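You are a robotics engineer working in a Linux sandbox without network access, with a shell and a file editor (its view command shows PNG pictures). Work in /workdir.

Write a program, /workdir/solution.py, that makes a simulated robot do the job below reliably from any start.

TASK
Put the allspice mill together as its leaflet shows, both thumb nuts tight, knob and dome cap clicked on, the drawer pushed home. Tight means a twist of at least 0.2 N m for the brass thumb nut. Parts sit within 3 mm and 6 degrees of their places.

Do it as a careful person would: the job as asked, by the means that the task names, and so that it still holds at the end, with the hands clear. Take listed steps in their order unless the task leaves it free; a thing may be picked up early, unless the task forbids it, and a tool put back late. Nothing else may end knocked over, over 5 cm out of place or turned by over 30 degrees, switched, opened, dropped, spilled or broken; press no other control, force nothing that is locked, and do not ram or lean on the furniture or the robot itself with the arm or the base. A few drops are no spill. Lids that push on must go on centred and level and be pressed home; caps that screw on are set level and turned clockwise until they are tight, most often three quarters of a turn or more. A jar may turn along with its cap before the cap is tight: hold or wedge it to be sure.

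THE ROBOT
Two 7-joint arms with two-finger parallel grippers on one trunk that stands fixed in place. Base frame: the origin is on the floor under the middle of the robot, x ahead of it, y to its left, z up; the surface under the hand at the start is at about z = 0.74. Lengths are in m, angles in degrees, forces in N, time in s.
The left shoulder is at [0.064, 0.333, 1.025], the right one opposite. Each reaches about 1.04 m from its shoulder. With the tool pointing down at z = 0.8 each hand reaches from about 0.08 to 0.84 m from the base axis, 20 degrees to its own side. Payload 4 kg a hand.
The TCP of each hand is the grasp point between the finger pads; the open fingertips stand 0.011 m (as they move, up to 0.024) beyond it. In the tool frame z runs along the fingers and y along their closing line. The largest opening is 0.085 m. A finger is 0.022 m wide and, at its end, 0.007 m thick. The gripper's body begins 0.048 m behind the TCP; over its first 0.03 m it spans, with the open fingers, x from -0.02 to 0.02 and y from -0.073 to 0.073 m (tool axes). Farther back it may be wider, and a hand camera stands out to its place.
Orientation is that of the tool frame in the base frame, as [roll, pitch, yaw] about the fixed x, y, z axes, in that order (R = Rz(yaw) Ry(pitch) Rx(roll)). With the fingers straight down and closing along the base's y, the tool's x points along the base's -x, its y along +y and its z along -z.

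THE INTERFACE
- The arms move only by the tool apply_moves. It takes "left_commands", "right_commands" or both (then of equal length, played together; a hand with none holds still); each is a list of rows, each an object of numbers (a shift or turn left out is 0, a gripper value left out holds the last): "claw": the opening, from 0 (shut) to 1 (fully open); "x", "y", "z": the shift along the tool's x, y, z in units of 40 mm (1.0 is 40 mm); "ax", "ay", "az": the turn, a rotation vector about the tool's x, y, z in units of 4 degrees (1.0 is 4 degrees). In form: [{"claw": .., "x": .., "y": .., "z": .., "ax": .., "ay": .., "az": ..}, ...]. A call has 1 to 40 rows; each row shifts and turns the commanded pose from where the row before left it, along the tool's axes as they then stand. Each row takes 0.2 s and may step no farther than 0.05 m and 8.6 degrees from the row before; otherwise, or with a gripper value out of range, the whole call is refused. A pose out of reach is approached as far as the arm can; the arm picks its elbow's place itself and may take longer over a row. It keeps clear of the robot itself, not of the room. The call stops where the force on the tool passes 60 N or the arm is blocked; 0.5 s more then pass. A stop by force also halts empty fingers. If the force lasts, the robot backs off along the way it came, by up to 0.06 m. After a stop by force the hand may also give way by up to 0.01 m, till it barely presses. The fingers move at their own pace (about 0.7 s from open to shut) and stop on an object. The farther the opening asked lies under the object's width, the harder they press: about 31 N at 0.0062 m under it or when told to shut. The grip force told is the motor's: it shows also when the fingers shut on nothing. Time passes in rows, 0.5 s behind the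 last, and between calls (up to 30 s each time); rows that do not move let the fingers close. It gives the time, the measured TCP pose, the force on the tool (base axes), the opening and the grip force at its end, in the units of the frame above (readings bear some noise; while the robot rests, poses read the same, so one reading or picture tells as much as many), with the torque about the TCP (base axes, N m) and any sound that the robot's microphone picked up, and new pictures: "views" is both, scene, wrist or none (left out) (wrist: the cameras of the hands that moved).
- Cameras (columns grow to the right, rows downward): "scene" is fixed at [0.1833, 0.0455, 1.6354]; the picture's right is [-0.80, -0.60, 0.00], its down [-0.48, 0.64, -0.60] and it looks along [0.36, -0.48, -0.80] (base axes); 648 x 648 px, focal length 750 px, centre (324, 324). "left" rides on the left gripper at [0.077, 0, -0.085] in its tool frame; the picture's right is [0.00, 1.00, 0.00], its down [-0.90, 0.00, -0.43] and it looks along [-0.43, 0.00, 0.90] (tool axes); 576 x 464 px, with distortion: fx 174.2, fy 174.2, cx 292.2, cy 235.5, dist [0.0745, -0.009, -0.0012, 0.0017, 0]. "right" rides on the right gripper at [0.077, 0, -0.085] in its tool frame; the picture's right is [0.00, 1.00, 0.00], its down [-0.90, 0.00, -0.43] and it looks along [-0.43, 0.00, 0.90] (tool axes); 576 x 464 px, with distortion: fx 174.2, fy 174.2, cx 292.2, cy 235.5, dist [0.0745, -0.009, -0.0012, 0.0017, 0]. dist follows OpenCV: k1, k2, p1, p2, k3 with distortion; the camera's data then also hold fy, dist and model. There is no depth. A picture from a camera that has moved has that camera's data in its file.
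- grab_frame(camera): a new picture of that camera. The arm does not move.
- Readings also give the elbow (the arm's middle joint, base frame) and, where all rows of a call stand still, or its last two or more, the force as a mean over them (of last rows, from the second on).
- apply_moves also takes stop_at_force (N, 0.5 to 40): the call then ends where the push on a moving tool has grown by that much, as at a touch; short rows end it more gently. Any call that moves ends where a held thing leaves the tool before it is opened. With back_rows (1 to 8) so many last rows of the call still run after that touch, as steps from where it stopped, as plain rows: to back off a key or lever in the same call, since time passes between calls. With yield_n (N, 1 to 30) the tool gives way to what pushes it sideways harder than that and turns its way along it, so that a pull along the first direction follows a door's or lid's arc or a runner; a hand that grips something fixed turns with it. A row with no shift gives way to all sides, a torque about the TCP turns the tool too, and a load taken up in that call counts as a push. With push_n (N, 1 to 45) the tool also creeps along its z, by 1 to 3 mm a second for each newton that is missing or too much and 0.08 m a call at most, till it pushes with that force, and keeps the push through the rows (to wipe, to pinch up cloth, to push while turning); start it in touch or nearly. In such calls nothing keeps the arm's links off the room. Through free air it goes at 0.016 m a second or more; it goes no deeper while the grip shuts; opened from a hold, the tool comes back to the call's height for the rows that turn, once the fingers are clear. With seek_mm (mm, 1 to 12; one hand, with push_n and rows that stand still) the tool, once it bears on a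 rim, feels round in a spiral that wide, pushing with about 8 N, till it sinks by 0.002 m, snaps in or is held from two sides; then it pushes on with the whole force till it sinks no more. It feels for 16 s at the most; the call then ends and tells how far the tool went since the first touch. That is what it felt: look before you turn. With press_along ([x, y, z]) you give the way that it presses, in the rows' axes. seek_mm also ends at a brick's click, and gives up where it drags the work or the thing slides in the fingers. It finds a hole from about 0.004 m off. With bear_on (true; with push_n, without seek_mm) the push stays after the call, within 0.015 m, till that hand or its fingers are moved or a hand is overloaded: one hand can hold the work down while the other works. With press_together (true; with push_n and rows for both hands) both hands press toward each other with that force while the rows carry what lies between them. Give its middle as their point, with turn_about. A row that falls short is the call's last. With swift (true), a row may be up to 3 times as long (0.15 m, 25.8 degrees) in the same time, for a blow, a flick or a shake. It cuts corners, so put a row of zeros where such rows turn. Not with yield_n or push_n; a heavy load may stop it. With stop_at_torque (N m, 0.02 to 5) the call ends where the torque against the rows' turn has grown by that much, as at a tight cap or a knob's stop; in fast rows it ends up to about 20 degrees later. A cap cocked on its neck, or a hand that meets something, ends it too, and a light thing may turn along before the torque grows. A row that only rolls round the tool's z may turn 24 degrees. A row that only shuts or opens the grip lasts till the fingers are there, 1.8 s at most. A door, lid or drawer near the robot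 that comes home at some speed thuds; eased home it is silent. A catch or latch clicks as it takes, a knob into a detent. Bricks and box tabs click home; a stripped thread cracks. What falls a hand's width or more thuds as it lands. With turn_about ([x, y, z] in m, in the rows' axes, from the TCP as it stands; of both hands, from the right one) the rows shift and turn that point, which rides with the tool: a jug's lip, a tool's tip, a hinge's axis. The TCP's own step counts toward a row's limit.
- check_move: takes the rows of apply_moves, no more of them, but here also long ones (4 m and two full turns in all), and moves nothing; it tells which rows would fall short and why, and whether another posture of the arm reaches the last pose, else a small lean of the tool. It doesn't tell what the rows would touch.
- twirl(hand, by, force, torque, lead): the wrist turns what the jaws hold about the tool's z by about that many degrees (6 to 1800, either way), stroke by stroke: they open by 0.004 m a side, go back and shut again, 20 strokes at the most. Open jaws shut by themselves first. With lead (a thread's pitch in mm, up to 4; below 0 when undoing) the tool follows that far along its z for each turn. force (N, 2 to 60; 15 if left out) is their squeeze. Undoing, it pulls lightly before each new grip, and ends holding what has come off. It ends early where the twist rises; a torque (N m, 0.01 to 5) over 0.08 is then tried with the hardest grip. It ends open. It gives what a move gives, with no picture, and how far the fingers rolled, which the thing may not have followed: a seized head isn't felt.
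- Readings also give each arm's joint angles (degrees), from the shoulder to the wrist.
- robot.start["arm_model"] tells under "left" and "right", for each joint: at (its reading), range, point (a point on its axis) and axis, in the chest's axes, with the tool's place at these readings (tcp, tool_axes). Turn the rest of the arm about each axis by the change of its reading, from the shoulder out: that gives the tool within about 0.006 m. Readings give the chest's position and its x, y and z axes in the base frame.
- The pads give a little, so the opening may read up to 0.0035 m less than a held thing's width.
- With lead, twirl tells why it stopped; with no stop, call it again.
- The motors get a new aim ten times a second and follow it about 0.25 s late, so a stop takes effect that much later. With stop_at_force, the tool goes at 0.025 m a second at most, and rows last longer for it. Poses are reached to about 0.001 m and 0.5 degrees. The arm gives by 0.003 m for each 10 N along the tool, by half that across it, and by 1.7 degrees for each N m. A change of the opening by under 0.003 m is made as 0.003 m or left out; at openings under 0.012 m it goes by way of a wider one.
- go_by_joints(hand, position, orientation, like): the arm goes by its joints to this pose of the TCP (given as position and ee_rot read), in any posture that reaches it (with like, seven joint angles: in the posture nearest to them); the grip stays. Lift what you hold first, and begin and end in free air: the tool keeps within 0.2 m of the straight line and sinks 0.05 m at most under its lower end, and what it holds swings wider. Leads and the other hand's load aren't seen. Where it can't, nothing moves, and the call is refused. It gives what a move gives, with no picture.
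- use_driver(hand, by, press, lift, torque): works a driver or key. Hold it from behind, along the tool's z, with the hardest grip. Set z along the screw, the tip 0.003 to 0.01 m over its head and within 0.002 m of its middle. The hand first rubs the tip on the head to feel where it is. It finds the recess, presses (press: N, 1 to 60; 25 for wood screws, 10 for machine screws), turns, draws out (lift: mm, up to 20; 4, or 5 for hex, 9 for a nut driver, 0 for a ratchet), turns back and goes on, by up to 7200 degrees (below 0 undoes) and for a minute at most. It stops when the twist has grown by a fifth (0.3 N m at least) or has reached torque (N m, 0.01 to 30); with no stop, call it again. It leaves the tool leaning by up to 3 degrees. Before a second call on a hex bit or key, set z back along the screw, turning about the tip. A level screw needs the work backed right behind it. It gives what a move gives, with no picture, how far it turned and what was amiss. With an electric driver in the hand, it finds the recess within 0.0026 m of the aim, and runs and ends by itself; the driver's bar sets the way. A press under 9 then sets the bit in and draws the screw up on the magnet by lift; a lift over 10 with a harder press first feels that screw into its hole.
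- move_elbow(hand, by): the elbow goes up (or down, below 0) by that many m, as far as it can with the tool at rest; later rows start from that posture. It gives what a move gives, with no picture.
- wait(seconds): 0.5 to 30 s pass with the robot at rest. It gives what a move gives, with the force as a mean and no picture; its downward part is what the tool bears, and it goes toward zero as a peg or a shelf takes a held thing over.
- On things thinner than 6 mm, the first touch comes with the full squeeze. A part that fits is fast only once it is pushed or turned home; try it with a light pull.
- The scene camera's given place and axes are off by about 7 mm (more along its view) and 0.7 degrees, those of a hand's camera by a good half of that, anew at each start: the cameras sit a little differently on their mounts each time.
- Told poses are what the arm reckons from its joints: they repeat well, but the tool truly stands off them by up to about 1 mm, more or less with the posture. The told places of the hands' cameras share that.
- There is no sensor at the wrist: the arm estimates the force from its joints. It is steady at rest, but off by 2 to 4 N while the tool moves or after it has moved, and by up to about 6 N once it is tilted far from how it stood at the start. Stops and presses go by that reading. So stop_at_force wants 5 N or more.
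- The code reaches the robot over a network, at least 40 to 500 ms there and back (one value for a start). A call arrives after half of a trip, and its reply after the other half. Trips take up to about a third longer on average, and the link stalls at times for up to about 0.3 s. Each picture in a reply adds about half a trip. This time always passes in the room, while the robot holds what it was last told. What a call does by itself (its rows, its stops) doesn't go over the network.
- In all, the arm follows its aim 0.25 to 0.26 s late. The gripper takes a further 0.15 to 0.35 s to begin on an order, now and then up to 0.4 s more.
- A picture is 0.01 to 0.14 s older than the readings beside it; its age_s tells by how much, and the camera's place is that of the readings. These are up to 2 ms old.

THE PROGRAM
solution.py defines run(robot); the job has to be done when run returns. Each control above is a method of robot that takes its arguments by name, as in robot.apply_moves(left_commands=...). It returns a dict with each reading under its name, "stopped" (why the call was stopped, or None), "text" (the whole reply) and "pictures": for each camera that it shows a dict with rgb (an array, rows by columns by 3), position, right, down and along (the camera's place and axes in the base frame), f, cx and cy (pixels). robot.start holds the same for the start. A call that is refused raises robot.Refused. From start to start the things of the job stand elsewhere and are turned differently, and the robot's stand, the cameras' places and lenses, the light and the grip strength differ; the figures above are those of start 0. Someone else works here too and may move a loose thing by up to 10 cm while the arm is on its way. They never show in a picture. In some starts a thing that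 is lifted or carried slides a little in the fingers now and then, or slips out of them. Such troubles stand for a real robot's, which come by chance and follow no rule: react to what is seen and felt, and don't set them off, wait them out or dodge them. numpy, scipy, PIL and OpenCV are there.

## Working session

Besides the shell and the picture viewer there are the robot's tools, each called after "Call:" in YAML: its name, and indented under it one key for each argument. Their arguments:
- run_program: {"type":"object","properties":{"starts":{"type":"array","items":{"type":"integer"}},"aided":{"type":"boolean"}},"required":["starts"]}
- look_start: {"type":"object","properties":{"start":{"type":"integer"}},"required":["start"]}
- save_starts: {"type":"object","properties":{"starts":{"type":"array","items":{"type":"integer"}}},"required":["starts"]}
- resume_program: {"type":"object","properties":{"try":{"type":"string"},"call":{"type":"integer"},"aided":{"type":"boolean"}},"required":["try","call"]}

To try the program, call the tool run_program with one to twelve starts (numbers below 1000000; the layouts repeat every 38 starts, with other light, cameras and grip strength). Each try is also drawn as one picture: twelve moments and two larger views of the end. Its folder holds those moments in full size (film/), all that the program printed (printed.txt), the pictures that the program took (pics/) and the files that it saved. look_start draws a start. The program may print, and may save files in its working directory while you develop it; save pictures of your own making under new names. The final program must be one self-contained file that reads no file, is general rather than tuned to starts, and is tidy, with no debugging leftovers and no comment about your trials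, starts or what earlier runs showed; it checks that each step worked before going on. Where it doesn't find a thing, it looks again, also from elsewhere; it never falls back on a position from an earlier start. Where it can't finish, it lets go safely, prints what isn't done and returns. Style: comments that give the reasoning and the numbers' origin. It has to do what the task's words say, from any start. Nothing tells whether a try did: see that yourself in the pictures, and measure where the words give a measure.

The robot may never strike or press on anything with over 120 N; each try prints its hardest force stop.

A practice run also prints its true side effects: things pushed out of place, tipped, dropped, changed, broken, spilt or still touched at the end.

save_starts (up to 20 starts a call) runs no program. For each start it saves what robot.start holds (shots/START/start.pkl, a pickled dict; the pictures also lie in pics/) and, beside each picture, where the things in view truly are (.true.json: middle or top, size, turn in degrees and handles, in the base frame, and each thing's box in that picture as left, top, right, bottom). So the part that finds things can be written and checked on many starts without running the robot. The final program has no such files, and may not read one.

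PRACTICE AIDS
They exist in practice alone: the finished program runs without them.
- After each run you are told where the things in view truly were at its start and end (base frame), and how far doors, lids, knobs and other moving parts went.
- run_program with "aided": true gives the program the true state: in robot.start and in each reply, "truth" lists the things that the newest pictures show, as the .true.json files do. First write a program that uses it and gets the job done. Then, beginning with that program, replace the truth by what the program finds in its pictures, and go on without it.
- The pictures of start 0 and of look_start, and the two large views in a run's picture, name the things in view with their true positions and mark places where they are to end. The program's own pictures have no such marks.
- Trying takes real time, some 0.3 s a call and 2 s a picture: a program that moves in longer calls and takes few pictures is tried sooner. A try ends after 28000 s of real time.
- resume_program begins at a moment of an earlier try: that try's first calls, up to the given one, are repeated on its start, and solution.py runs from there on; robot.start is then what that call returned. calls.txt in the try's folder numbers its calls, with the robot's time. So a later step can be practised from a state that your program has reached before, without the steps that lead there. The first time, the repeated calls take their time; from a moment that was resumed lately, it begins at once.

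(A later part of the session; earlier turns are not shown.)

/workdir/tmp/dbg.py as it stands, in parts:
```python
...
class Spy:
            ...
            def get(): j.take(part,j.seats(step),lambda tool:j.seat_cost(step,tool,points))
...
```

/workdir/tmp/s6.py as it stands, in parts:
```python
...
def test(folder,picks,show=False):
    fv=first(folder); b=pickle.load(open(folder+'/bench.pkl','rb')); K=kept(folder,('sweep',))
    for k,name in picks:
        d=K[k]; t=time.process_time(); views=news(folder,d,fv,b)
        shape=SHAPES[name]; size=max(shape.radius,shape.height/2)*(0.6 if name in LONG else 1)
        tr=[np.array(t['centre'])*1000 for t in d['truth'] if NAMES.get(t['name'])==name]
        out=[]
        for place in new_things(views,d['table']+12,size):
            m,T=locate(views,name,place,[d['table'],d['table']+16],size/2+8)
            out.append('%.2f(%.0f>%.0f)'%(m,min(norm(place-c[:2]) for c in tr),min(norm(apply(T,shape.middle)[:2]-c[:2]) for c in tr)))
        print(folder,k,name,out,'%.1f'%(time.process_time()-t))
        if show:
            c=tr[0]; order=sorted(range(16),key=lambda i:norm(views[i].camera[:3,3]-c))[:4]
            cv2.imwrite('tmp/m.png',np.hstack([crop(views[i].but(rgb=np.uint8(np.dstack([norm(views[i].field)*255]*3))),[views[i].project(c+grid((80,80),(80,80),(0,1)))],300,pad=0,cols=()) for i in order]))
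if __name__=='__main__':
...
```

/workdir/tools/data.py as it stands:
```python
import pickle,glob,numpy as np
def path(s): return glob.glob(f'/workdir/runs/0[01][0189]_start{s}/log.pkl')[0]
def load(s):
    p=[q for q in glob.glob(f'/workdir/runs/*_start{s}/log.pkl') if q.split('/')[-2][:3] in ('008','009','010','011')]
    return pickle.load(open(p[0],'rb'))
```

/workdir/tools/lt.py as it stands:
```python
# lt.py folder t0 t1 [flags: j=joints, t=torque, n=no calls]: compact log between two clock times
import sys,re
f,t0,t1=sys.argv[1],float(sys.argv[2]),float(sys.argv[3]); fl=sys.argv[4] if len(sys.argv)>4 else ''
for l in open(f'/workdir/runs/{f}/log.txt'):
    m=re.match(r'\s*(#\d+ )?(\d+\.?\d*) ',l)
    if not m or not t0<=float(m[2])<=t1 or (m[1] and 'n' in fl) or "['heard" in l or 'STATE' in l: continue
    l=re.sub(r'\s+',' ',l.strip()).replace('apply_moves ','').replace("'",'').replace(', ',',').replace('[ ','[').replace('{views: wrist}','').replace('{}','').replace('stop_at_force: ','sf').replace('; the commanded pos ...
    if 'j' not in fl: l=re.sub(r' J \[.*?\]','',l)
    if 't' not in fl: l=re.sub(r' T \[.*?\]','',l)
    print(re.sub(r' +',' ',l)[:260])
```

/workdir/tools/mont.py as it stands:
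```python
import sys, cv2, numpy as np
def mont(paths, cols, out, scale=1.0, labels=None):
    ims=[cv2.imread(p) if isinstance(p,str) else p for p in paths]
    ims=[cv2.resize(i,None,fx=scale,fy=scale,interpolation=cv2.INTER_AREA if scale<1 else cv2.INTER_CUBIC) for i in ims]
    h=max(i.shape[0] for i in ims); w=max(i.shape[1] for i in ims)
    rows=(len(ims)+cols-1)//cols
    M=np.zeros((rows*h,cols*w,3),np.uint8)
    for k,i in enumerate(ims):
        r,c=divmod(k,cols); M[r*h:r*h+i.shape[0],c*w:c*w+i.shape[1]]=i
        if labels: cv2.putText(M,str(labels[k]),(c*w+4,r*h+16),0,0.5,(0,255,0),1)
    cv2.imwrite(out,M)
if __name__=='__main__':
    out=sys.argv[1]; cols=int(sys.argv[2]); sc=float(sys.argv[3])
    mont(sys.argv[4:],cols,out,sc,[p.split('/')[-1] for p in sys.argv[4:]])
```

```bash
cd /workdir && ls runs/024_start64 | head -30; cat runs/024_start64/printed.txt | tail -20; python3 tools/lt.py 024_start64 505 640 | cut -c1-220 | head -80
```

```text
bench.pkl
calls.txt
film
film.png
first.pkl
log.txt
pics
printed.txt
solution.py
state137.pkl
state20.pkl
state206.pkl
state211.pkl
state241.pkl
state251.pkl
state269.pkl
state292.pkl
state30.pkl
state305.pkl
state41.pkl
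state52.pkl
state64.pkl
views.pkl
z000_spot_burr.jpg
z001_hold_burr.jpg
z002_part_burr.jpg
z003_spot_spindle.jpg
z004_hold_spindle.jpg
z005_part_spindle.jpg
z006_spot_hopper.jpg
DONE 789.1
#206 506.1 n=18 claw=85 -> [643. -332.5 941.1] [-179.9,-0.2,-34.7] F [-1.7,0.1,1.3] w 0.0848 0.1
506 box q 0.76 [0.22 0.38] -0.05
506 part nut 2 q 0.79 [-51.8 -0.2 120.4 0. 0. -0. ] truth [644. -334. 869.] foot 862 yaw -85.0 tilt 0 box yaw -86.9
506 part bridge 1 q 0.62 [-0.7 -0. 114. 0. 0. 180. ] truth [647. -385. 858.] foot 854 yaw -87.0 tilt 0 box yaw -86.9
506 nut after truth [644. -334. 869.] foot 862 yaw -85.0 tilt 0 turned 2705
#207 510.5 n=15 claw=32 -> [798.3 -50. 831.8] [-180.0,-20.0,15.0] F [1.8,1.3,1.3] w 0.0324 0.0
510 spot bush True merit 0.81 moved [-0.05 0.76] 0.0 tool yaw 195 tilt -20
#208 513.4 n=11 {sf6} -> [798.7 -49.9 791.3] [-180.0,-20.0,15.0] F [0.5,1.0,1.2] w 0.0324 0.1
#209 515.0 n=5 {sf6} -> [798.3 -49.7 776.5] [-180.0,-20.0,15.0] F [0.6,1.7,1.7] w 0.0324 0.1
#210 516.4 n=1 claw=9 -> [798.3 -49.6 776.7] [-180.0,-20.0,15.0] F [0.5,1.76,1.52] w 0.0188 18.9
#211 518.0 n=26 -> [789.2 -69.1 844.7] [-180.0,-20.1,14.6] F [2.1,2.1,-0.3] w 0.0088 0.1 stopped in row 5: the held thing left the tool
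518 TROUBLE the bush slipped out of the fingers
#212 522.5 n=19 claw=85 -> [419.6 -89.9 990.1] [179.7,0.0,-90.0] F [-0.48,0.6,0.97] w 0.0848 0.0
#213 524.6 n=7 claw=85 -> [419.7 -179.7 990.1] [-179.6,0.0,-90.0] F [-0.63,1.88,-0.08] w 0.0848 0.1
#214 526.6 n=7 claw=85 -> [420.4 -269.9 990.2] [179.7,0.0,-90.0] F [-1.93,1.39,0.34] w 0.0848 0.1
#215 528.7 n=7 claw=85 -> [419.9 -360.1 989.9] [-179.9,0.0,-90.0] F [-0.79,1.23,0.51] w 0.0848 0.1
#216 530.6 n=6 claw=85 -> [420.1 -449.9 989.5] [-179.9,0.0,-90.0] F [-0.25,0.73,1.38] w 0.0848 0.0
#217 532.7 n=7 claw=85 -> [420. -540.1 990.4] [-179.9,0.0,-90.0] F [-1.01,0.7,1.48] w 0.0848 0.1
#218 534.5 n=6 claw=85 -> [420.1 -630.5 989.7] [-179.9,0.0,-90.0] F [-1.18,0.87,0.29] w 0.0848 0.1
#219 536.4 n=6 claw=85 -> [419.4 -719.5 990.2] [179.7,0.2,-90.0] F [-0.6,1.06,1.7] w 0.0848 0.0
#220 539.0 n=9 claw=85 -> [626.1 -662.7 990. ] [-180.0,-0.3,-120.1] F [-0.05,0.91,1.46] w 0.0848 0.0
#221 541.0 n=7 claw=85 -> [665.4 -579.7 990.2] [-179.9,0.1,-112.1] F [0.33,0.62,0.44] w 0.0848 0.1
#222 543.1 n=7 claw=85 -> [693.3 -493.1 990.3] [179.9,-0.1,-103.7] F [-0.54,-0.13,1.01] w 0.0848 0.0
#223 545.2 n=7 claw=85 -> [710.1 -404. 989.8] [-179.8,0.0,-96.2] F [-0.93,-0.09,1.0] w 0.0848 0.1
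#224 547.3 n=7 claw=85 -> [713.3 -311.7 991.1] [180.0,0.0,-88.2] F [-0.39,0.78,0.29] w 0.0848 0.1
#225 549.4 n=7 claw=85 -> [702.5 -221.1 990.6] [-179.9,0.2,-79.8] F [-0.9,-0.21,0.23] w 0.0848 0.1
#226 551.5 n=7 claw=85 -> [681.4 -132.5 989.6] [179.8,0.0,-71.8] F [-0.47,0.59,0.27] w 0.0848 0.1
#227 553.5 n=7 claw=85 -> [647.3 -47.4 989.4] [180.0,-0.2,-64.3] F [-0.99,1.05,0.76] w 0.0848 0.0
554 locate bush 16 [802. -48.] [740.] merit 0.75 mid [800.6 -50. 749.5] lean 0 axis 0 yaw 0 cpu 0.5
554 locate bush 16 [448. 16.] [740.] merit 0.26 mid [446.7 21.4 750.1] lean 0 axis 0 yaw 0 cpu 0.5
554 locate bush 16 [602. -160.] [740. 756.] merit 0.18 mid [596.2 -158. 765.6] lean 88 axis -87 yaw 97 cpu 0.6
554 locate bush 16 [532. 0.] [740.] merit 0.17 mid [535.6 10.2 749.5] lean 89 axis 50 yaw -130 cpu 0.5
554 locate bush 16 [626. -58.] [740.] merit 0.20 mid [616.1 -58.8 749.8] lean 0 axis 0 yaw 0 cpu 0.5
#228 562.1 n=9 claw=85 -> [726.6 -96.6 840.5] [179.9,0.2,-78.8] F [-1.9,0.7,0.0] w 0.0848 0.1
#229 567.1 n=18 claw=85 -> [708.1 -85.3 900.8] [179.8,-0.1,20.8] F [-1.2,0.9,-0.2] w 0.0848 0.0
#230 571.4 n=18 claw=85 -> [699.1 -70.4 910.2] [179.8,-0.1,121.2] F [-1.3,1.3,0.5] w 0.0848 0.1
571 locate bush 3 [801. -50.] [740.] merit 0.85 mid [800.9 -49.9 749.7] lean 0 axis 0 yaw 0 cpu 0.8
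571 examine bush True rest 0 truth [801. -51. 750.] foot 740 yaw -80.0 tilt 0
571 searched bush True truth [801. -51. 750.] foot 740 yaw -80.0 tilt 0
#231 577.4 n=19 claw=32 -> [797. -51. 830.3] [179.7,-19.7,15.1] F [-0.4,2.0,0.5] w 0.032 0.1
577 spot bush True merit 0.85 moved [-0.02 0.2 ] 0.0 tool yaw 195 tilt -20
#232 581.0 n=11 {sf6} -> [797.3 -50.4 791.4] [179.9,-20.1,15.0] F [-0.5,1.4,1.4] w 0.032 0.1
#233 582.6 n=5 {sf6} -> [797.7 -50.9 776.6] [-179.6,-19.9,14.9] F [-0.6,2.0,1.6] w 0.032 0.0
#234 583.8 n=1 claw=9 -> [797.6 -50.8 776.6] [-179.6,-19.9,14.9] F [-0.61,1.9,1.65] w 0.0188 19.5
#235 589.8 n=26 -> [642.7 -384.3 977.7] [179.8,-20.0,3.2] F [-0.2,2.6,0.7] w 0.0188 19.9
590 hold bush 1 kept [0.3 0. -0.2] slid [0.7 -0.1 -2.2] gain -0.01 w 18.8 yaw 183 tilt -20 TRUE [0.8 0.8 0.1] tilt 1 (thought 0)
590 box q 0.76 [0.03 -0.3 ] 0.11
#236 590.8 n=1 -> [643.2 -384.4 963.4] [180.0,-20.2,3.1] F [-0.8,2.6,0.6] w 0.0188 19.9
#237 592.0 n=3 {sf6} -> [642.1 -384.3 954.9] [-179.9,-20.2,3.1] F [0.3,1.8,1.5] w 0.0188 20.0
#238 595.5 n=15 {sf6} -> [642.6 -383.9 901.7] [-179.9,-19.9,2.7] F [-0.3,0.9,2.1] w 0.0188 20.3
#239 597.0 n=4 {sf6} -> [642.5 -384.2 890.8] [-179.8,-20.0,3.2] F [1.1,1.6,2.5] w 0.0188 19.9
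597 sink bush True calls 4 off (box frame) [-0.2 -0.3 0.1] F [1.1 1.6 2.5]
#240 598.1 n=1 claw=32 -> [642.1 -384.5 889.2] [-179.8,-20.0,3.2] F [0.1,1.55,1.63] w 0.032 0.0
#241 599.4 n=3 -> [642.2 -384.4 950.6] [-179.8,-20.0,3.2] F [-0.1,1.1,0.0] w 0.032 0.1
599 box q 0.75 [-0.02 -0.18] 0.05
599 part bush 1 q 0.85 [-0.7 0.2 114. 0. 0. 75. ] truth [647. -385. 864.] foot 854 yaw -92.0 tilt 0 box yaw -86.8
#242 605.2 n=25 claw=47 -> [576.9 -715.7 821.3] [-179.7,-0.1,-150.1] F [-1.19,0.73,1.37] w 0.0472 0.1
605 spot ring True merit 0.86 moved [-0.37 0.16] 0.0 tool yaw 30 tilt -0
#243 608.2 n=11 {sf6} -> [576.9 -715. 780.2] [179.7,-0.2,-150.1] F [-1.0,0.7,1.1] w 0.0472 0.1
#244 609.8 n=5 {sf6} -> [576.9 -715.3 765.7] [-179.8,0.4,-150.1] F [-1.1,0.4,1.6] w 0.0472 0.0
#245 611.0 n=1 claw=24 -> [577. -715.3 765.9] [-179.8,0.4,-150.1] F [-1.1,0.36,1.64] w 0.034 19.4
#246 616.5 n=24 -> [646.3 -384.5 965.5] [179.7,0.3,-131.6] F [-1.21,-0.57,0.44] w 0.034 19.0
616 hold ring 1 kept [0.3 0.2 -0.2] slid [-0.2 0.8 -0.8] gain 0.01 w 34.0 yaw 48 tilt 0 TRUE [-0.1 0.5 0.6] tilt 0 (thought 0)
616 box q 0.76 [-0.37 -0.6 ] -0.08
#247 617.4 n=1 -> [647.3 -384.8 953. ] [-179.8,0.2,-132.1] F [-1.4,-0.5,1.3] w 0.034 18.9
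#248 618.6 n=3 {sf6} -> [646.8 -384.2 943.5] [-179.8,0.2,-132.1] F [0.0,0.6,2.0] w 0.034 18.5
#249 621.6 n=12 {sf6} -> [646.8 -384.8 900. ] [179.8,0.3,-132.1] F [-0.4,0.2,2.8] w 0.034 18.7
622 sink ring True calls 3 off (box frame) [0. 0. -0.1] F [-0.4 0.2 2.8]
#250 622.9 n=1 claw=47 -> [646.5 -384.4 898.7] [179.8,0.3,-131.6] F [-0.24,0.0,1.67] w 0.0472 0.0
#251 624.6 n=2 -> [647. -384.3 938.9] [179.8,0.3,-131.6] F [0.2,0.6,0.8] w 0.0472 0.1
625 box q 0.76 [-0.13 0.06] 0.01
625 part ring 1 q 0.77 [-1. 0.2 134. 0. 0. 105. ] truth [647. -385. 881.] foot 874 yaw 21.0 tilt 0 box yaw -86.8
625 square before truth [647. -385. 856.] foot 797 yaw -83.0 tilt 0 box yaw -86.8
#252 627.5 n=10 claw=18 -> [646. -384.2 954.9] [179.8,0.0,-87.1] F [-1.8,1.0,1.1] w 0.018 0.0
628 box q 0.82 [0.54 -0.11] -0.00
#253 630.5 n=11 {sf6} -> [646.6 -384.2 916. ] [179.7,0.0,-87.0] F [-1.0,0.7,2.0] w 0.018 0.0
#254 631.3 n=1 -> [646.5 -384. 915.8] [179.7,0.0,-86.5] F [-0.7,0.0,1.6] w 0.018 0.0
#255 632.7 n=1 claw=0 -> [646.5 -384. 915.9] [179.8,0.0,-86.5] F [-0.77,-0.02,1.71] w 0.0056 19.5
#256 633.5 n=1 -> [646.5 -383.9 915.9] [179.8,0.0,-87.0] F [-0.7,-0.4,1.2] w 0.0056 19.2
#257 635.1 n=1 claw=18 -> [646.5 -383.9 915.9] [179.8,0.0,-87.0] F [-0.82,-0.43,1.16] w 0.018 0.0
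```

View /workdir/runs/024_start64/film.png

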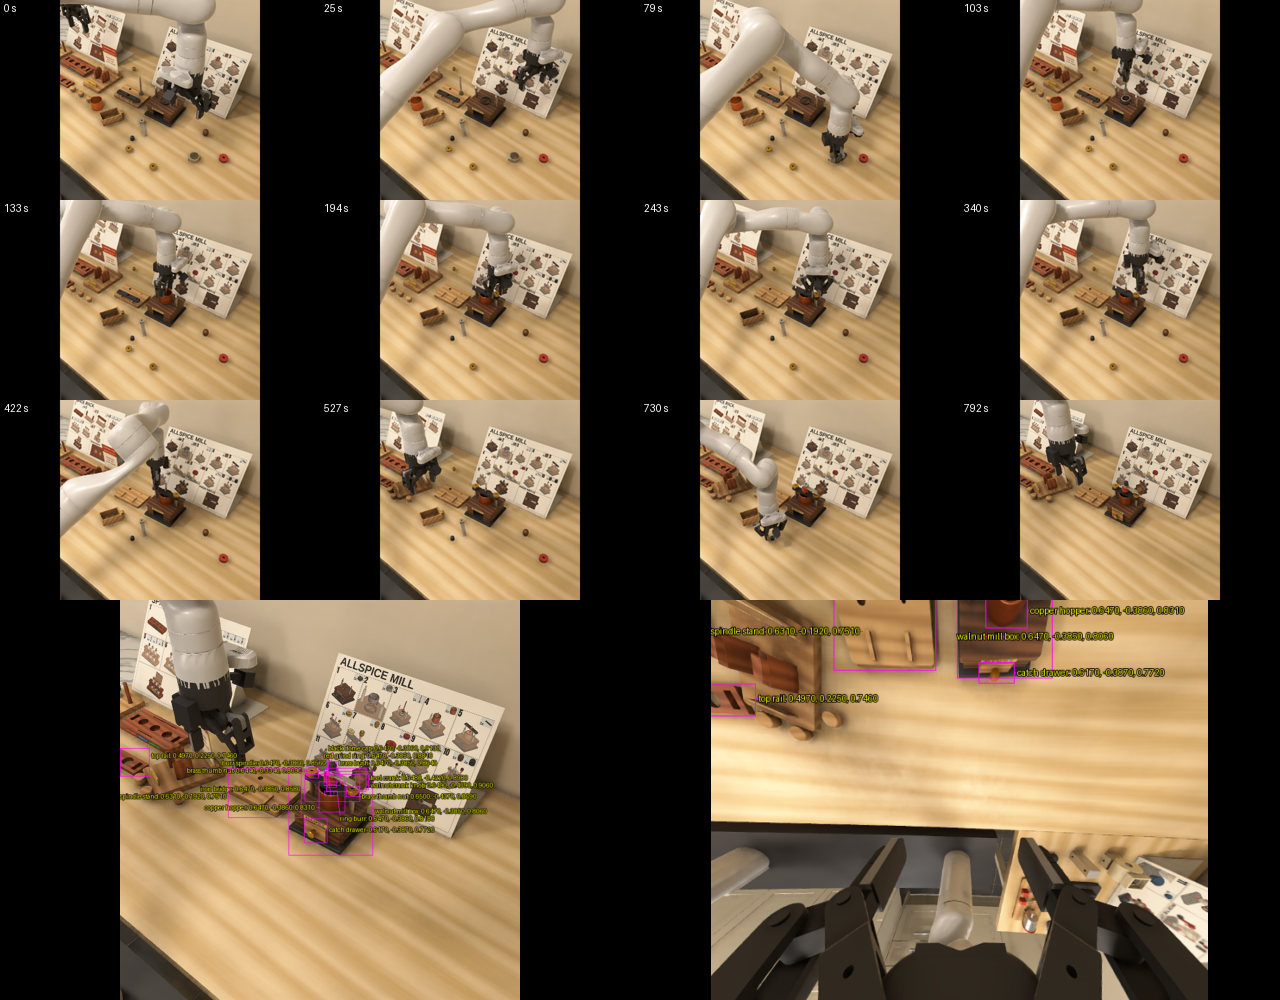

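```bash
cd /workdir && ls runs/024_start64/film; python3 - <<'E'
import json,glob
for f in sorted(glob.glob('shots/26/pics/*scene*.true.json')):
    d=json.load(open(f))
    for t in (d if isinstance(d,list) else d.get('things',d)):
        print(t['name'],t.get('centre'),t.get('size'),t.get('yaw'),t.get('foot_top_z'))
E
```

```text
00_0s.png
01_25s.png
02_79s.png
03_103s.png
04_133s.png
05_194s.png
06_243s.png
07_340s.png
08_422s.png
09_527s.png
10_730s.png
11_792s.png
walnut mill box [0.647, -0.385, 0.806] [0.14, 0.14, 0.133] -87.0 [0.74, 0.873]
ring burr [0.511, -0.625, 0.75] [0.048, 0.04, 0.02] -37.0 [0.74, 0.76]
burr spindle [0.661, -0.225, 0.804] [0.025, 0.025, 0.118] -87.0 [0.745, 0.862]
copper hopper [0.478, -0.11, 0.763] [0.057, 0.057, 0.046] 175.0 [0.74, 0.786]
iron bridge [0.604, -0.194, 0.767] [0.132, 0.024, 0.008] -87.0 [0.763, 0.771]
brass bush [0.802, -0.049, 0.75] [0.019, 0.019, 0.02] -100.0 [0.74, 0.76]
red grind ring [0.578, -0.716, 0.747] [0.034, 0.034, 0.014] 2.0 [0.74, 0.754]
steel crank [0.509, -0.368, 0.749] [0.091, 0.02, 0.019] -130.0 [0.74, 0.759]
catch drawer [0.47, -0.225, 0.76] [0.058, 0.106, 0.04] 63.0 [0.74, 0.78]
brass thumb nut [0.382, -0.526, 0.747] [0.026, 0.026, 0.014] -80.0 [0.74, 0.754]
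brass thumb nut [0.387, -0.398, 0.747] [0.026, 0.026, 0.014] -12.0 [0.74, 0.754]
black dome cap [0.436, -0.372, 0.749] [0.018, 0.018, 0.018] -87.0 [0.74, 0.758]
walnut crank knob [0.642, -0.599, 0.754] [0.025, 0.025, 0.028] 82.0 [0.74, 0.768]
cork stopper [0.482, 0.013, 0.752] [0.03, 0.03, 0.025] -90.0 [0.74, 0.765]
cork stopper [0.482, -0.049, 0.752] [0.03, 0.03, 0.025] -90.0 [0.74, 0.765]
cork stopper [0.482, 0.075, 0.752] [0.03, 0.03, 0.025] -90.0 [0.74, 0.765]
```

```bash
cd /workdir && python3 - <<'E'
import cv2,numpy as np,glob
fs=sorted(glob.glob('runs/024_start64/film/*.png'))
ims=[]
for f in fs:
    im=cv2.imread(f); h,w=im.shape[:2]
    c=cv2.resize(im[:h//2,:w//2],(320,320)); cv2.putText(c,f.split('/')[-1],(5,310),0,0.6,(255,255,255),2); ims.append(c)
cv2.imwrite('tmp/m.png',np.vstack([np.hstack(ims[i:i+4]) for i in (0,4,8)]))
E
python3 tools/lt.py 024_start64 0 62 j | cut -c1-200 | head -30
```

```text
0 start 64
#1 2.6 n=0 -> [445.7 -606.1 1052.9] [-180.0,0.0,-179.9] F [-0.2,-0.3,1.2] w 0.0852 0.0 J [-19 24 26 77 -10 82 -135]
#2 6.4 n=16 claw=85 -> [419.6 -89.4 990.9] [180.0,0.0,-90.1] F [-0.89,1.05,1.57] w 0.0852 0.1 J [29 20 -6 93 2 68 -126]
#3 8.5 n=7 claw=85 -> [420.3 -180. 990.3] [180.0,0.0,-90.1] F [-0.32,-0.34,-0.18] w 0.0852 0.1 J [20 15 -3 100 1 65 -114]
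#4 10.6 n=7 claw=85 -> [420.4 -270.7 990.3] [180.0,0.0,-90.1] F [-0.52,0.52,0.88] w 0.0852 0.1 J [10 11 1 105 0 64 -99]
#5 12.4 n=6 claw=85 -> [420.7 -359.9 989.6] [179.9,0.0,-89.9] F [-0.78,-0.36,1.84] w 0.0852 0.0 J [0 11 6 105 -1 64 -84]
#6 14.5 n=7 claw=85 -> [420.4 -450.5 989.5] [179.9,0.0,-90.0] F [-0.2,0.3,1.53] w 0.0852 0.1 J [-10 13 10 102 -3 65 -68]
#7 16.4 n=6 claw=85 -> [420.5 -539.8 990.2] [-179.8,0.0,-89.8] F [-1.01,0.93,1.79] w 0.0852 0.1 J [-22 18 11 96 -4 66 -56]
#8 18.5 n=7 claw=85 -> [420. -629.9 989.5] [-179.8,-0.1,-89.8] F [-0.58,0.76,0.47] w 0.0852 0.2 J [-31 24 14 86 -6 70 -44]
#9 20.6 n=7 claw=85 -> [419.3 -719.9 989.3] [179.7,-0.1,-90.1] F [-1.03,0.4,0.79] w 0.0852 0.0 J [-39 33 15 73 -8 76 -37]
#10 23.1 n=9 claw=85 -> [626. -662.4 990.8] [180.0,0.1,-120.0] F [-1.44,0.78,1.21] w 0.0852 0.1 J [-26 55 20 30 -16 97 -84]
#11 25.2 n=7 claw=85 -> [666. -580. 990.7] [-179.9,0.2,-112.2] F [-0.56,0.92,0.93] w 0.0852 0.1 J [-18 54 19 30 -15 96 -85]
#12 27.2 n=7 claw=85 -> [694.1 -494. 990.2] [179.9,0.0,-103.9] F [-0.33,0.44,1.2] w 0.0852 0.1 J [-10 54 18 30 -14 96 -85]
#13 29.3 n=7 claw=85 -> [710.5 -403.4 989.4] [179.9,0.0,-96.0] F [-1.23,0.61,0.75] w 0.0852 0.2 J [-2 54 16 31 -13 96 -85]
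#14 31.4 n=7 claw=85 -> [713.4 -312.2 989.7] [-179.7,-0.1,-87.9] F [-0.82,0.23,1.18] w 0.0852 0.3 J [6 54 15 32 -12 95 -85]
#15 33.5 n=7 claw=85 -> [703.6 -221. 990.2] [179.7,-0.1,-80.1] F [-0.94,0.95,-0.01] w 0.0852 0.0 J [13 54 14 31 -11 96 -86]
#16 35.6 n=7 claw=85 -> [681.1 -132.7 990.3] [-179.8,0.2,-72.1] F [-0.27,-0.28,0.05] w 0.0852 0.0 J [21 53 13 33 -10 94 -86]
#17 37.6 n=7 claw=85 -> [647.6 -48.4 990.2] [179.9,-0.1,-64.0] F [-1.14,0.27,1.07] w 0.0852 0.0 J [28 54 12 32 -9 95 -86]
#18 44.3 n=12 claw=85 -> [645.1 -395. 925.1] [-179.8,-0.1,-104.9] F [-1.16,0.31,0.42] w 0.0852 0.1 J [4 44 20 65 -15 73 -89]
#19 48.6 n=18 claw=85 -> [657.9 -385.7 924.9] [180.0,0.4,-4.9] F [-1.81,-0.12,1.64] w 0.0852 0.1 J [-7 46 -2 60 2 75 0]
#20 52.8 n=18 claw=85 -> [646.7 -374.9 924.8] [179.8,-0.2,95.3] F [-1.04,1.52,1.45] w 0.0852 0.1 J [-16 46 -26 64 18 74 88]
53 mount [1.4 -4.16 5.73 -0.04 -0.05 0.27] table 740.2 bias [-0.46 0.29 -0.02] cpu 20
53 13 box 647,-385,-87; ring 578,-716,0; cap 436,-372,0; knob 642,-598,0; nut 387,-398,0; bridge 604,-194,93; hopper 478,-110,0; nut 383,-526,0; bush 802,-49,0; drawer 471,-226,63; burr 511,-625,-37; 
```

View /workdir/tmp/m.png

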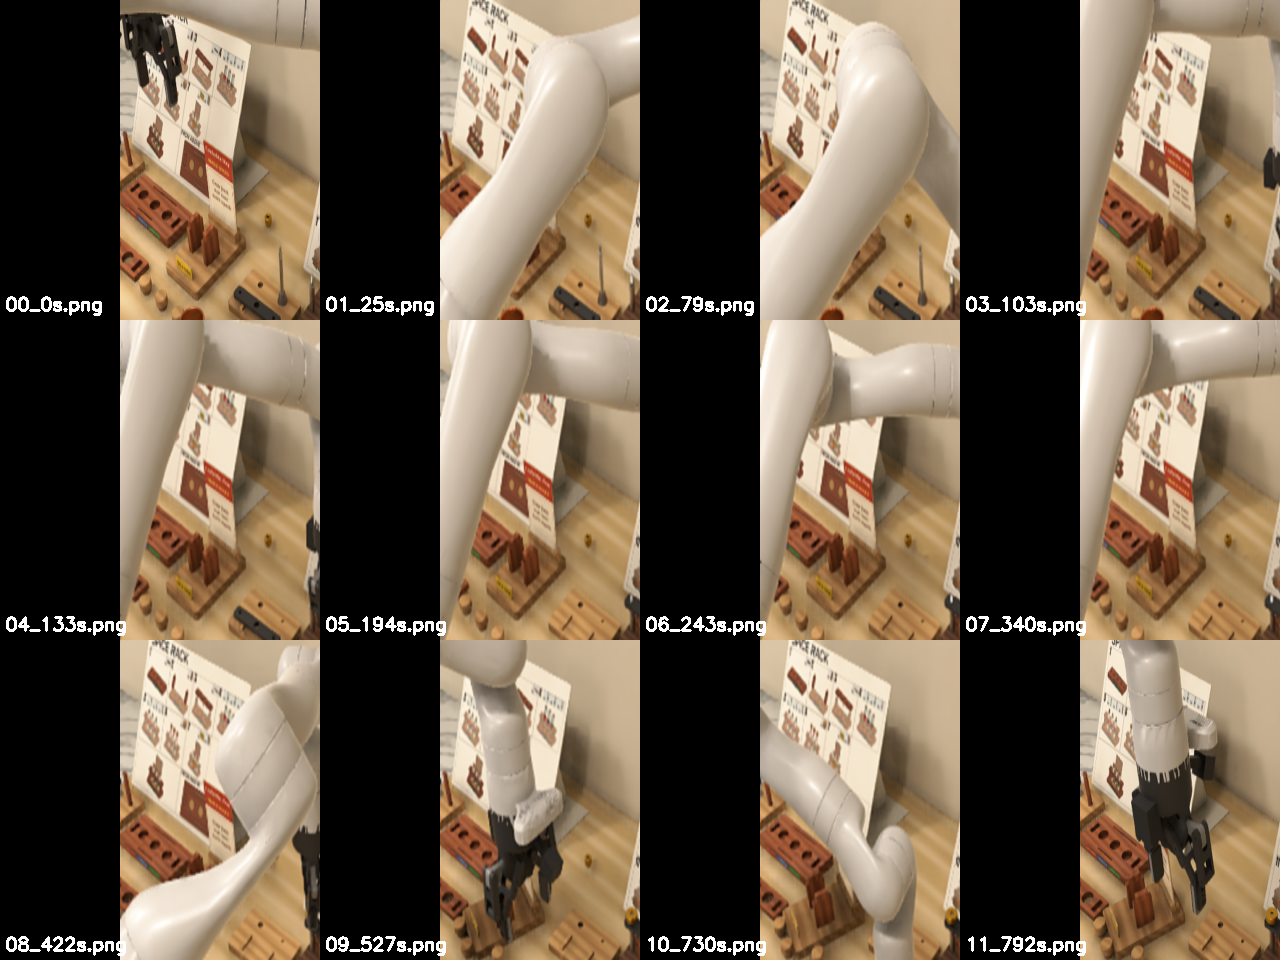

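```bash
cd /workdir && python3 tools/lt.py 024_start64 200 527 j | grep '^#' | sed -E 's/ F \[[^]]*\]//; s/ w [0-9.]+ [0-9.-]+//; s/\{stop_at_torque: 0.35\}/TQ/' | awk 'NR%4==1 || /21[0-2] /|| /20[4-9] /' | cut -c1-150
```

```text
#81 205.2 n=12 TQ -> [649.2 -437.4 888.5] [-179.8,0.1,-144.8] J [15 56 61 67 -48 81 -106]
#85 212.9 n=1 claw=16 -> [649.8 -436.3 888.6] [180.0,-0.3,125.3] J [-35 63 -68 63 56 85 105]
#89 224.0 n=1 -> [649.1 -436.2 889.1] [179.9,0.0,125.5] J [-35 63 -68 63 56 84 105]
#93 236.2 n=12 -> [649.3 -436.3 889.3] [179.9,0.0,125.1] J [-35 63 -68 63 56 85 104]
#97 244.1 n=1 claw=34 -> [649.7 -437. 889. ] [179.9,-0.2,-144.4] J [15 57 60 66 -47 81 -106]
#101 255.2 n=12 TQ -> [649.3 -437.4 887.9] [179.9,-0.3,-145.0] J [15 57 60 66 -47 81 -106]
#105 263.4 n=1 claw=16 -> [650.1 -436.5 889.5] [-179.5,0.1,125.0] J [-35 63 -67 62 56 85 104]
#109 276.0 n=1 -> [649.6 -437.2 888.8] [-179.9,0.0,125.4] J [-35 63 -68 63 56 85 105]
#113 289.4 n=12 -> [649.3 -437.4 889.3] [-179.9,-0.1,125.3] J [-35 63 -68 63 56 85 105]
#117 297.2 n=1 claw=34 -> [649.6 -436.7 888.5] [179.9,-0.2,-144.8] J [15 57 60 66 -47 81 -106]
#121 305.2 n=12 TQ -> [650.1 -436.4 889.1] [180.0,-0.6,104.5] J [-32 57 -54 63 43 79 90] stopped in row 2: the torque grew by the amount asked
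#125 315.2 n=11 TQ -> [649.8 -436.9 890.2] [-179.8,0.1,-144.8] J [17 59 67 66 -52 84 -104]
#129 323.5 n=1 claw=16 -> [649.9 -436.9 889.3] [-179.8,-0.2,124.9] J [-33 59 -58 63 47 81 108]
#133 328.2 n=1 claw=16 -> [650.3 -436.5 888.7] [180.0,0.0,98.9] J [-27 53 -39 63 31 74 90]
#137 339.9 n=18 claw=85 -> [650.5 -436.7 941. ] [180.0,0.3,-44.9] J [10 50 50 60 -36 84 -14]
#141 350.4 n=1 claw=16 -> [381.5 -525.2 766.8] [-179.8,0.1,-150.2] J [10 53 64 122 -66 52 -56]
#145 359.2 n=4 {sf6} -> [643.7 -333.6 894.8] [-179.9,0.1,-132.1] J [28 57 67 70 -52 83 -99]
#150 366.1 n=11 {sf6} -> [643.9 -333.2 889.1] [179.7,0.4,-132.0] J [28 58 67 71 -52 83 -99]
#154 377.1 n=12 TQ -> [643.6 -333.6 887.8] [-180.0,0.2,-135.2] J [27 55 61 71 -47 79 -105]
#158 384.7 n=1 claw=16 -> [643.7 -332.6 889. ] [-179.6,-0.2,135.3] J [-27 62 -68 67 55 84 103]
#162 396.8 n=1 -> [643.6 -332.5 889.1] [-180.0,0.0,135.9] J [-25 57 -58 68 47 78 107]
#166 408.9 n=12 -> [644. -332.6 889.7] [-180.0,0.0,135.6] J [-25 57 -58 68 47 78 107]
#170 417.4 n=1 claw=34 -> [643.6 -332.6 889. ] [180.0,-0.2,-135.0] J [27 55 61 70 -47 80 -105]
#174 428.4 n=12 TQ -> [643.7 -333.5 888.1] [179.9,-0.1,-135.3] J [27 55 61 70 -47 80 -105]
#178 436.4 n=1 claw=16 -> [644. -332.8 888.9] [-179.8,0.3,135.1] J [-25 57 -58 68 47 78 106]
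#182 447.4 n=1 -> [643.5 -332.8 889.3] [180.0,0.2,135.2] J [-25 57 -58 68 47 78 106]
#186 458.9 n=12 -> [644. -332.8 889.5] [-179.9,0.0,135.1] J [-25 57 -58 67 47 79 106]
#190 466.8 n=1 claw=34 -> [642.8 -333. 889.7] [179.9,0.0,-135.1] J [26 55 60 71 -46 79 -105]
#194 474.5 n=12 TQ -> [644.2 -332.9 888.6] [179.7,-0.5,103.6] J [-18 50 -36 68 28 70 86] stopped in row 3: the torque grew by the amount asked
#198 483.9 n=11 TQ -> [644.5 -332.5 890.2] [-179.7,-0.3,-134.5] J [29 59 70 70 -54 84 -101]
#202 491.9 n=1 claw=16 -> [643.2 -332.1 889.4] [-179.9,0.0,134.8] J [-25 58 -61 68 49 80 105]
#204 500.8 n=1 claw=34 -> [643.6 -331.7 888.5] [-179.8,-0.4,-134.7] J [28 56 64 70 -48 80 -104]
#205 501.8 n=2 -> [643.3 -332.1 928.6] [179.9,-0.2,-134.7] J [27 54 64 67 -46 85 -106]
#206 506.1 n=18 claw=85 -> [643. -332.5 941.1] [-179.9,-0.2,-34.7] J [20 46 43 66 -30 79 -15]
#207 510.5 n=15 claw=32 -> [798.3 -50. 831.8] [-180.0,-20.0,15.0] J [31 66 31 41 -31 58 5]
#208 513.4 n=11 {sf6} -> [798.7 -49.9 791.3] [-180.0,-20.0,15.0] J [31 69 31 43 -33 54 7]
#209 515.0 n=5 {sf6} -> [798.3 -49.7 776.5] [-180.0,-20.0,15.0] J [31 70 31 44 -33 52 7]
#210 516.4 n=1 claw=9 -> [798.3 -49.6 776.7] [-180.0,-20.0,15.0] J [31 70 31 44 -33 52 7]
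#211 518.0 n=26 -> [789.2 -69.1 844.7] [-180.0,-20.1,14.6] J [31 63 31 47 -31 56 8] stopped in row 5: the held thing left the tool
#212 522.5 n=19 claw=85 -> [419.6 -89.9 990.1] [179.7,0.0,-90.0] J [77 31 69 94 -30 76 -94]
#214 526.6 n=7 claw=85 -> [420.4 -269.9 990.2] [179.7,0.0,-90.0] J [63 21 72 106 -22 69 -74]
```

View /workdir/runs/024_start64/film/08_422s.png

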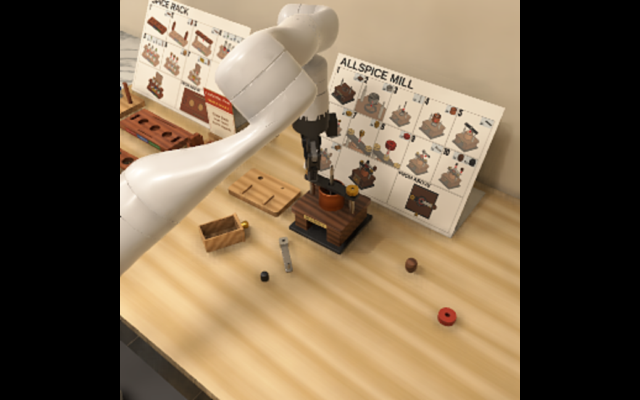

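```bash
cd /workdir && ls runs/024_start64/pics | grep -v json | tr '\n' ' ' | cut -c1-1500; cat tmp/bp.py; sed -n 1,60p tools/viz.py
```

```text
000_left.png 000_right.png 000_scene.png 002_right.png 004_right.png 005_right.png 006_right.png 008_right.png 009_right.png 010_right.png 012_right.png 013_right.png 014_right.png 016_right.png 017_right.png 018_right.png 020_right.png 021_right.png 022_right.png 024_right.png 026_right.png 027_right.png 029_right.png 035_right.png 041_right.png 043_right.png 048_right.png 056_right.png 057_right.png 062_right.png 070_right.png 071_right.png 076_right.png 085_right.png 086_right.png 091_right.png 097_right.png 098_right.png 099_right.png 169_right.png 170_right.png 172_right.png 176_right.png 182_right.png 183_right.png 184_right.png 246_right.png 247_right.png 248_right.png 252_right.png 253_right.png 254_right.png 255_right.png 257_right.png 258_right.png 259_right.png 260_right.png 261_right.png 262_right.png 263_right.png 264_right.png 265_right.png 266_right.png 267_right.png 268_right.png 269_right.png 270_right.png 272_right.png 273_right.png 274_right.png 278_right.png 285_right.png 286_right.png 290_right.png 295_right.png 297_right.png 304_right.png 305_right.png 309_right.png 315_right.png 316_right.png 320_right.png 321_right.png 322_right.png 331_right.png 332_right.png 333_right.png 334_right.png 335_right.png 340_right.png 345_right.png 352_right.png 353_right.png 354_right.png 358_right.png 364_right.png 370_right.png 
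import sys; sys.path.insert(0,'/workdir/tools')
from viz import *
import time,glob
lay=pickle.load(open('tmp/layouts.pkl','rb'))
def synth(s):
    pts=[]
    for t in lay[s]:
        if t['name'] in NAMES or t['centre'][1]>0.1: continue
        sx,sy,sz=np.array(t['size'])*1000; T=flat(t['centre'][0]*1000,t['centre'][1]*1000,t['foot_top_z'][0]*1000,t['yaw'])
        g=grid((sx/2,7),(sy/2,7))
        if 'leaflet' in t['name']: z=np.minimum((g[:,1]+sy/2)*1.9,sz)
        else: z=sz+0*g[:,0]
        pts.append(apply(T,np.c_[g,z]))
    return np.vstack(pts)
real={int(f.split('start')[1].split('/')[0])%38:f for f in sorted(glob.glob('runs/01[78]*/bench.pkl')) if not f.startswith('runs/017')}
for s in range(38):
    class R: start=pickle.load(open(f'shots/{s}/start.pkl','rb'))
    j=Job(R); ps=[]
    for t in lay[s]:
        if t['name'] in NAMES:
            n,T=tpose(t)
            if sum(p.name==n for p in ps)<1+(n=='nut') and all(apart(p.T,T)>10 for p in ps): ps.append(Part(n,T))
    j.box=[p for p in ps if p.name=='box'][0]; j.loose=[p for p in ps if p is not j.box]
    j.clutter=pickle.load(open(real[s],'rb'))['clutter'] if s in real else synth(s)
    t=time.time(); msg=''
    if not j.workable(j.box.T):
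        handle=0
        if j.hand.spare(tool_pose(apply(j.box.T,(0,0,90+HOVER)),0))<0: handle=min(around(POST),key=lambda x:norm(apply(j.box.T,(x,0,0))-j.hand.shoulder))
        w,c=j.box_way(handle); msg=f"MOVE {handle} {w and ((w[-1]-j.box.T)[:2,3].round(),round(yaw_of(inv(j.box.T)@w[-1])))} {[p.name for p in c]} {time.time()-t:.1f}s"
        if w: j.box.T=w[-1]
    j.placed=[Part(st.name,j.seats(st)[0]) for st in STEPS[:-1]]; d=[p for p in j.loose if p.name=='drawer'][0]; j.loose=[d]
    st=STEPS[-1]; pts=j.obstacles(d); G=j.choose_grip(d,j.seats(st),lambda T:j.seat_cost(st,T,pts)); T=j.seats(st)[0]@G
    print(s,f'{j.box.T[0,3]:.0f},{j.box.T[1,3]:.0f},{yaw_of(j.box.T):.0f}','drawer grip',np.round(tool_angles(G)),'pick %.1f place %.1f'%(j.hand.strain(d.T@G,HOVER)+crowding(d.T@G,74,pts),j.seat_cost(st,T,pts)),'twist %.0f'%(j.hand.yaw_at(T)-j.hand.middle_yaw(T)),msg)
import sys; sys.path.insert(0,'/workdir'); sys.path.insert(0,'/workdir/tools')
import mill
from mill import *
import pickle
from mont import mont
from data import load
np.set_printoptions(precision=2,suppress=True,linewidth=170)
NAMES={'walnut mill box':'box','ring burr':'burr','burr spindle':'spindle','copper hopper':'hopper','iron bridge':'bridge','brass bush':'bush','red grind ring':'ring','steel crank':'crank','catch drawer':'drawer','brass thumb nut':'nut','black dome cap':'cap','walnut crank knob':'knob'}
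def tpose(t):
    n=NAMES[t['name']]; c=np.array(t['centre'])*1000
    T=flat(c[0],c[1],t['foot_top_z'][0]*1000,t['yaw'])
    if n=='crank': T=T@flat(-35.5)
    return n,T
def truths(r): return [tpose(t) for t in r.get('truth') or [] if t['name'] in NAMES]
def calmount(c): return TOLD_MOUNT@pose(np.array(c[:3])*1000,np.degrees(c[3:6]))
def mkview(r,mount=TOLD_MOUNT): return View(r['pictures']['right'],r['right_width']*1000,mount)
def crop(view,uvs,size=300,gamma=0.7,pad=6,cols=((0,255,0),(255,0,255),(255,255,0),(0,0,255)),both=False):
    a=np.vstack(uvs[:1]); lo=a.min(0)-pad; hi=a.max(0)+pad; c=(lo+hi)/2; S=size/(hi-lo).max()
    M=np.array([[S,0,size/2-c[0]*S],[0,S,size/2-c[1]*S]])
    im=cv2.warpAffine(view.rgb[...,::-1].copy(),M,(size,size),flags=cv2.INTER_CUBIC)
    im=(255*(im/255.)**gamma).astype(np.uint8); raw=im.copy()
    for uv,col in zip(uvs,cols):
        for p in uv@M[:,:2].T+M[:,2]:
            if abs(p).max()<5000: cv2.circle(im,(int(round(p[0]*4)),int(round(p[1]*4))),3,col,-1,cv2.LINE_AA,2)
    return np.hstack([raw,im]) if both else im
def unpack(d):
    v=View.__new__(View); v.__dict__.update(d); v.rgb=cv2.imdecode(v.rgb,1); return v
def kept(path,tags=None):
    f=open(path+'/views.pkl','rb'); out=[]
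    while True:
        try: d=pickle.load(f)
        except EOFError: return out
        if tags and d['tag'] not in tags: continue
        d['view']=[unpack(v) for v in d['view']] if isinstance(d['view'],list) else unpack(d['view']); out.append(d)
def first(path): return [unpack(v) for v in pickle.load(open(path+'/first.pkl','rb'))]
```

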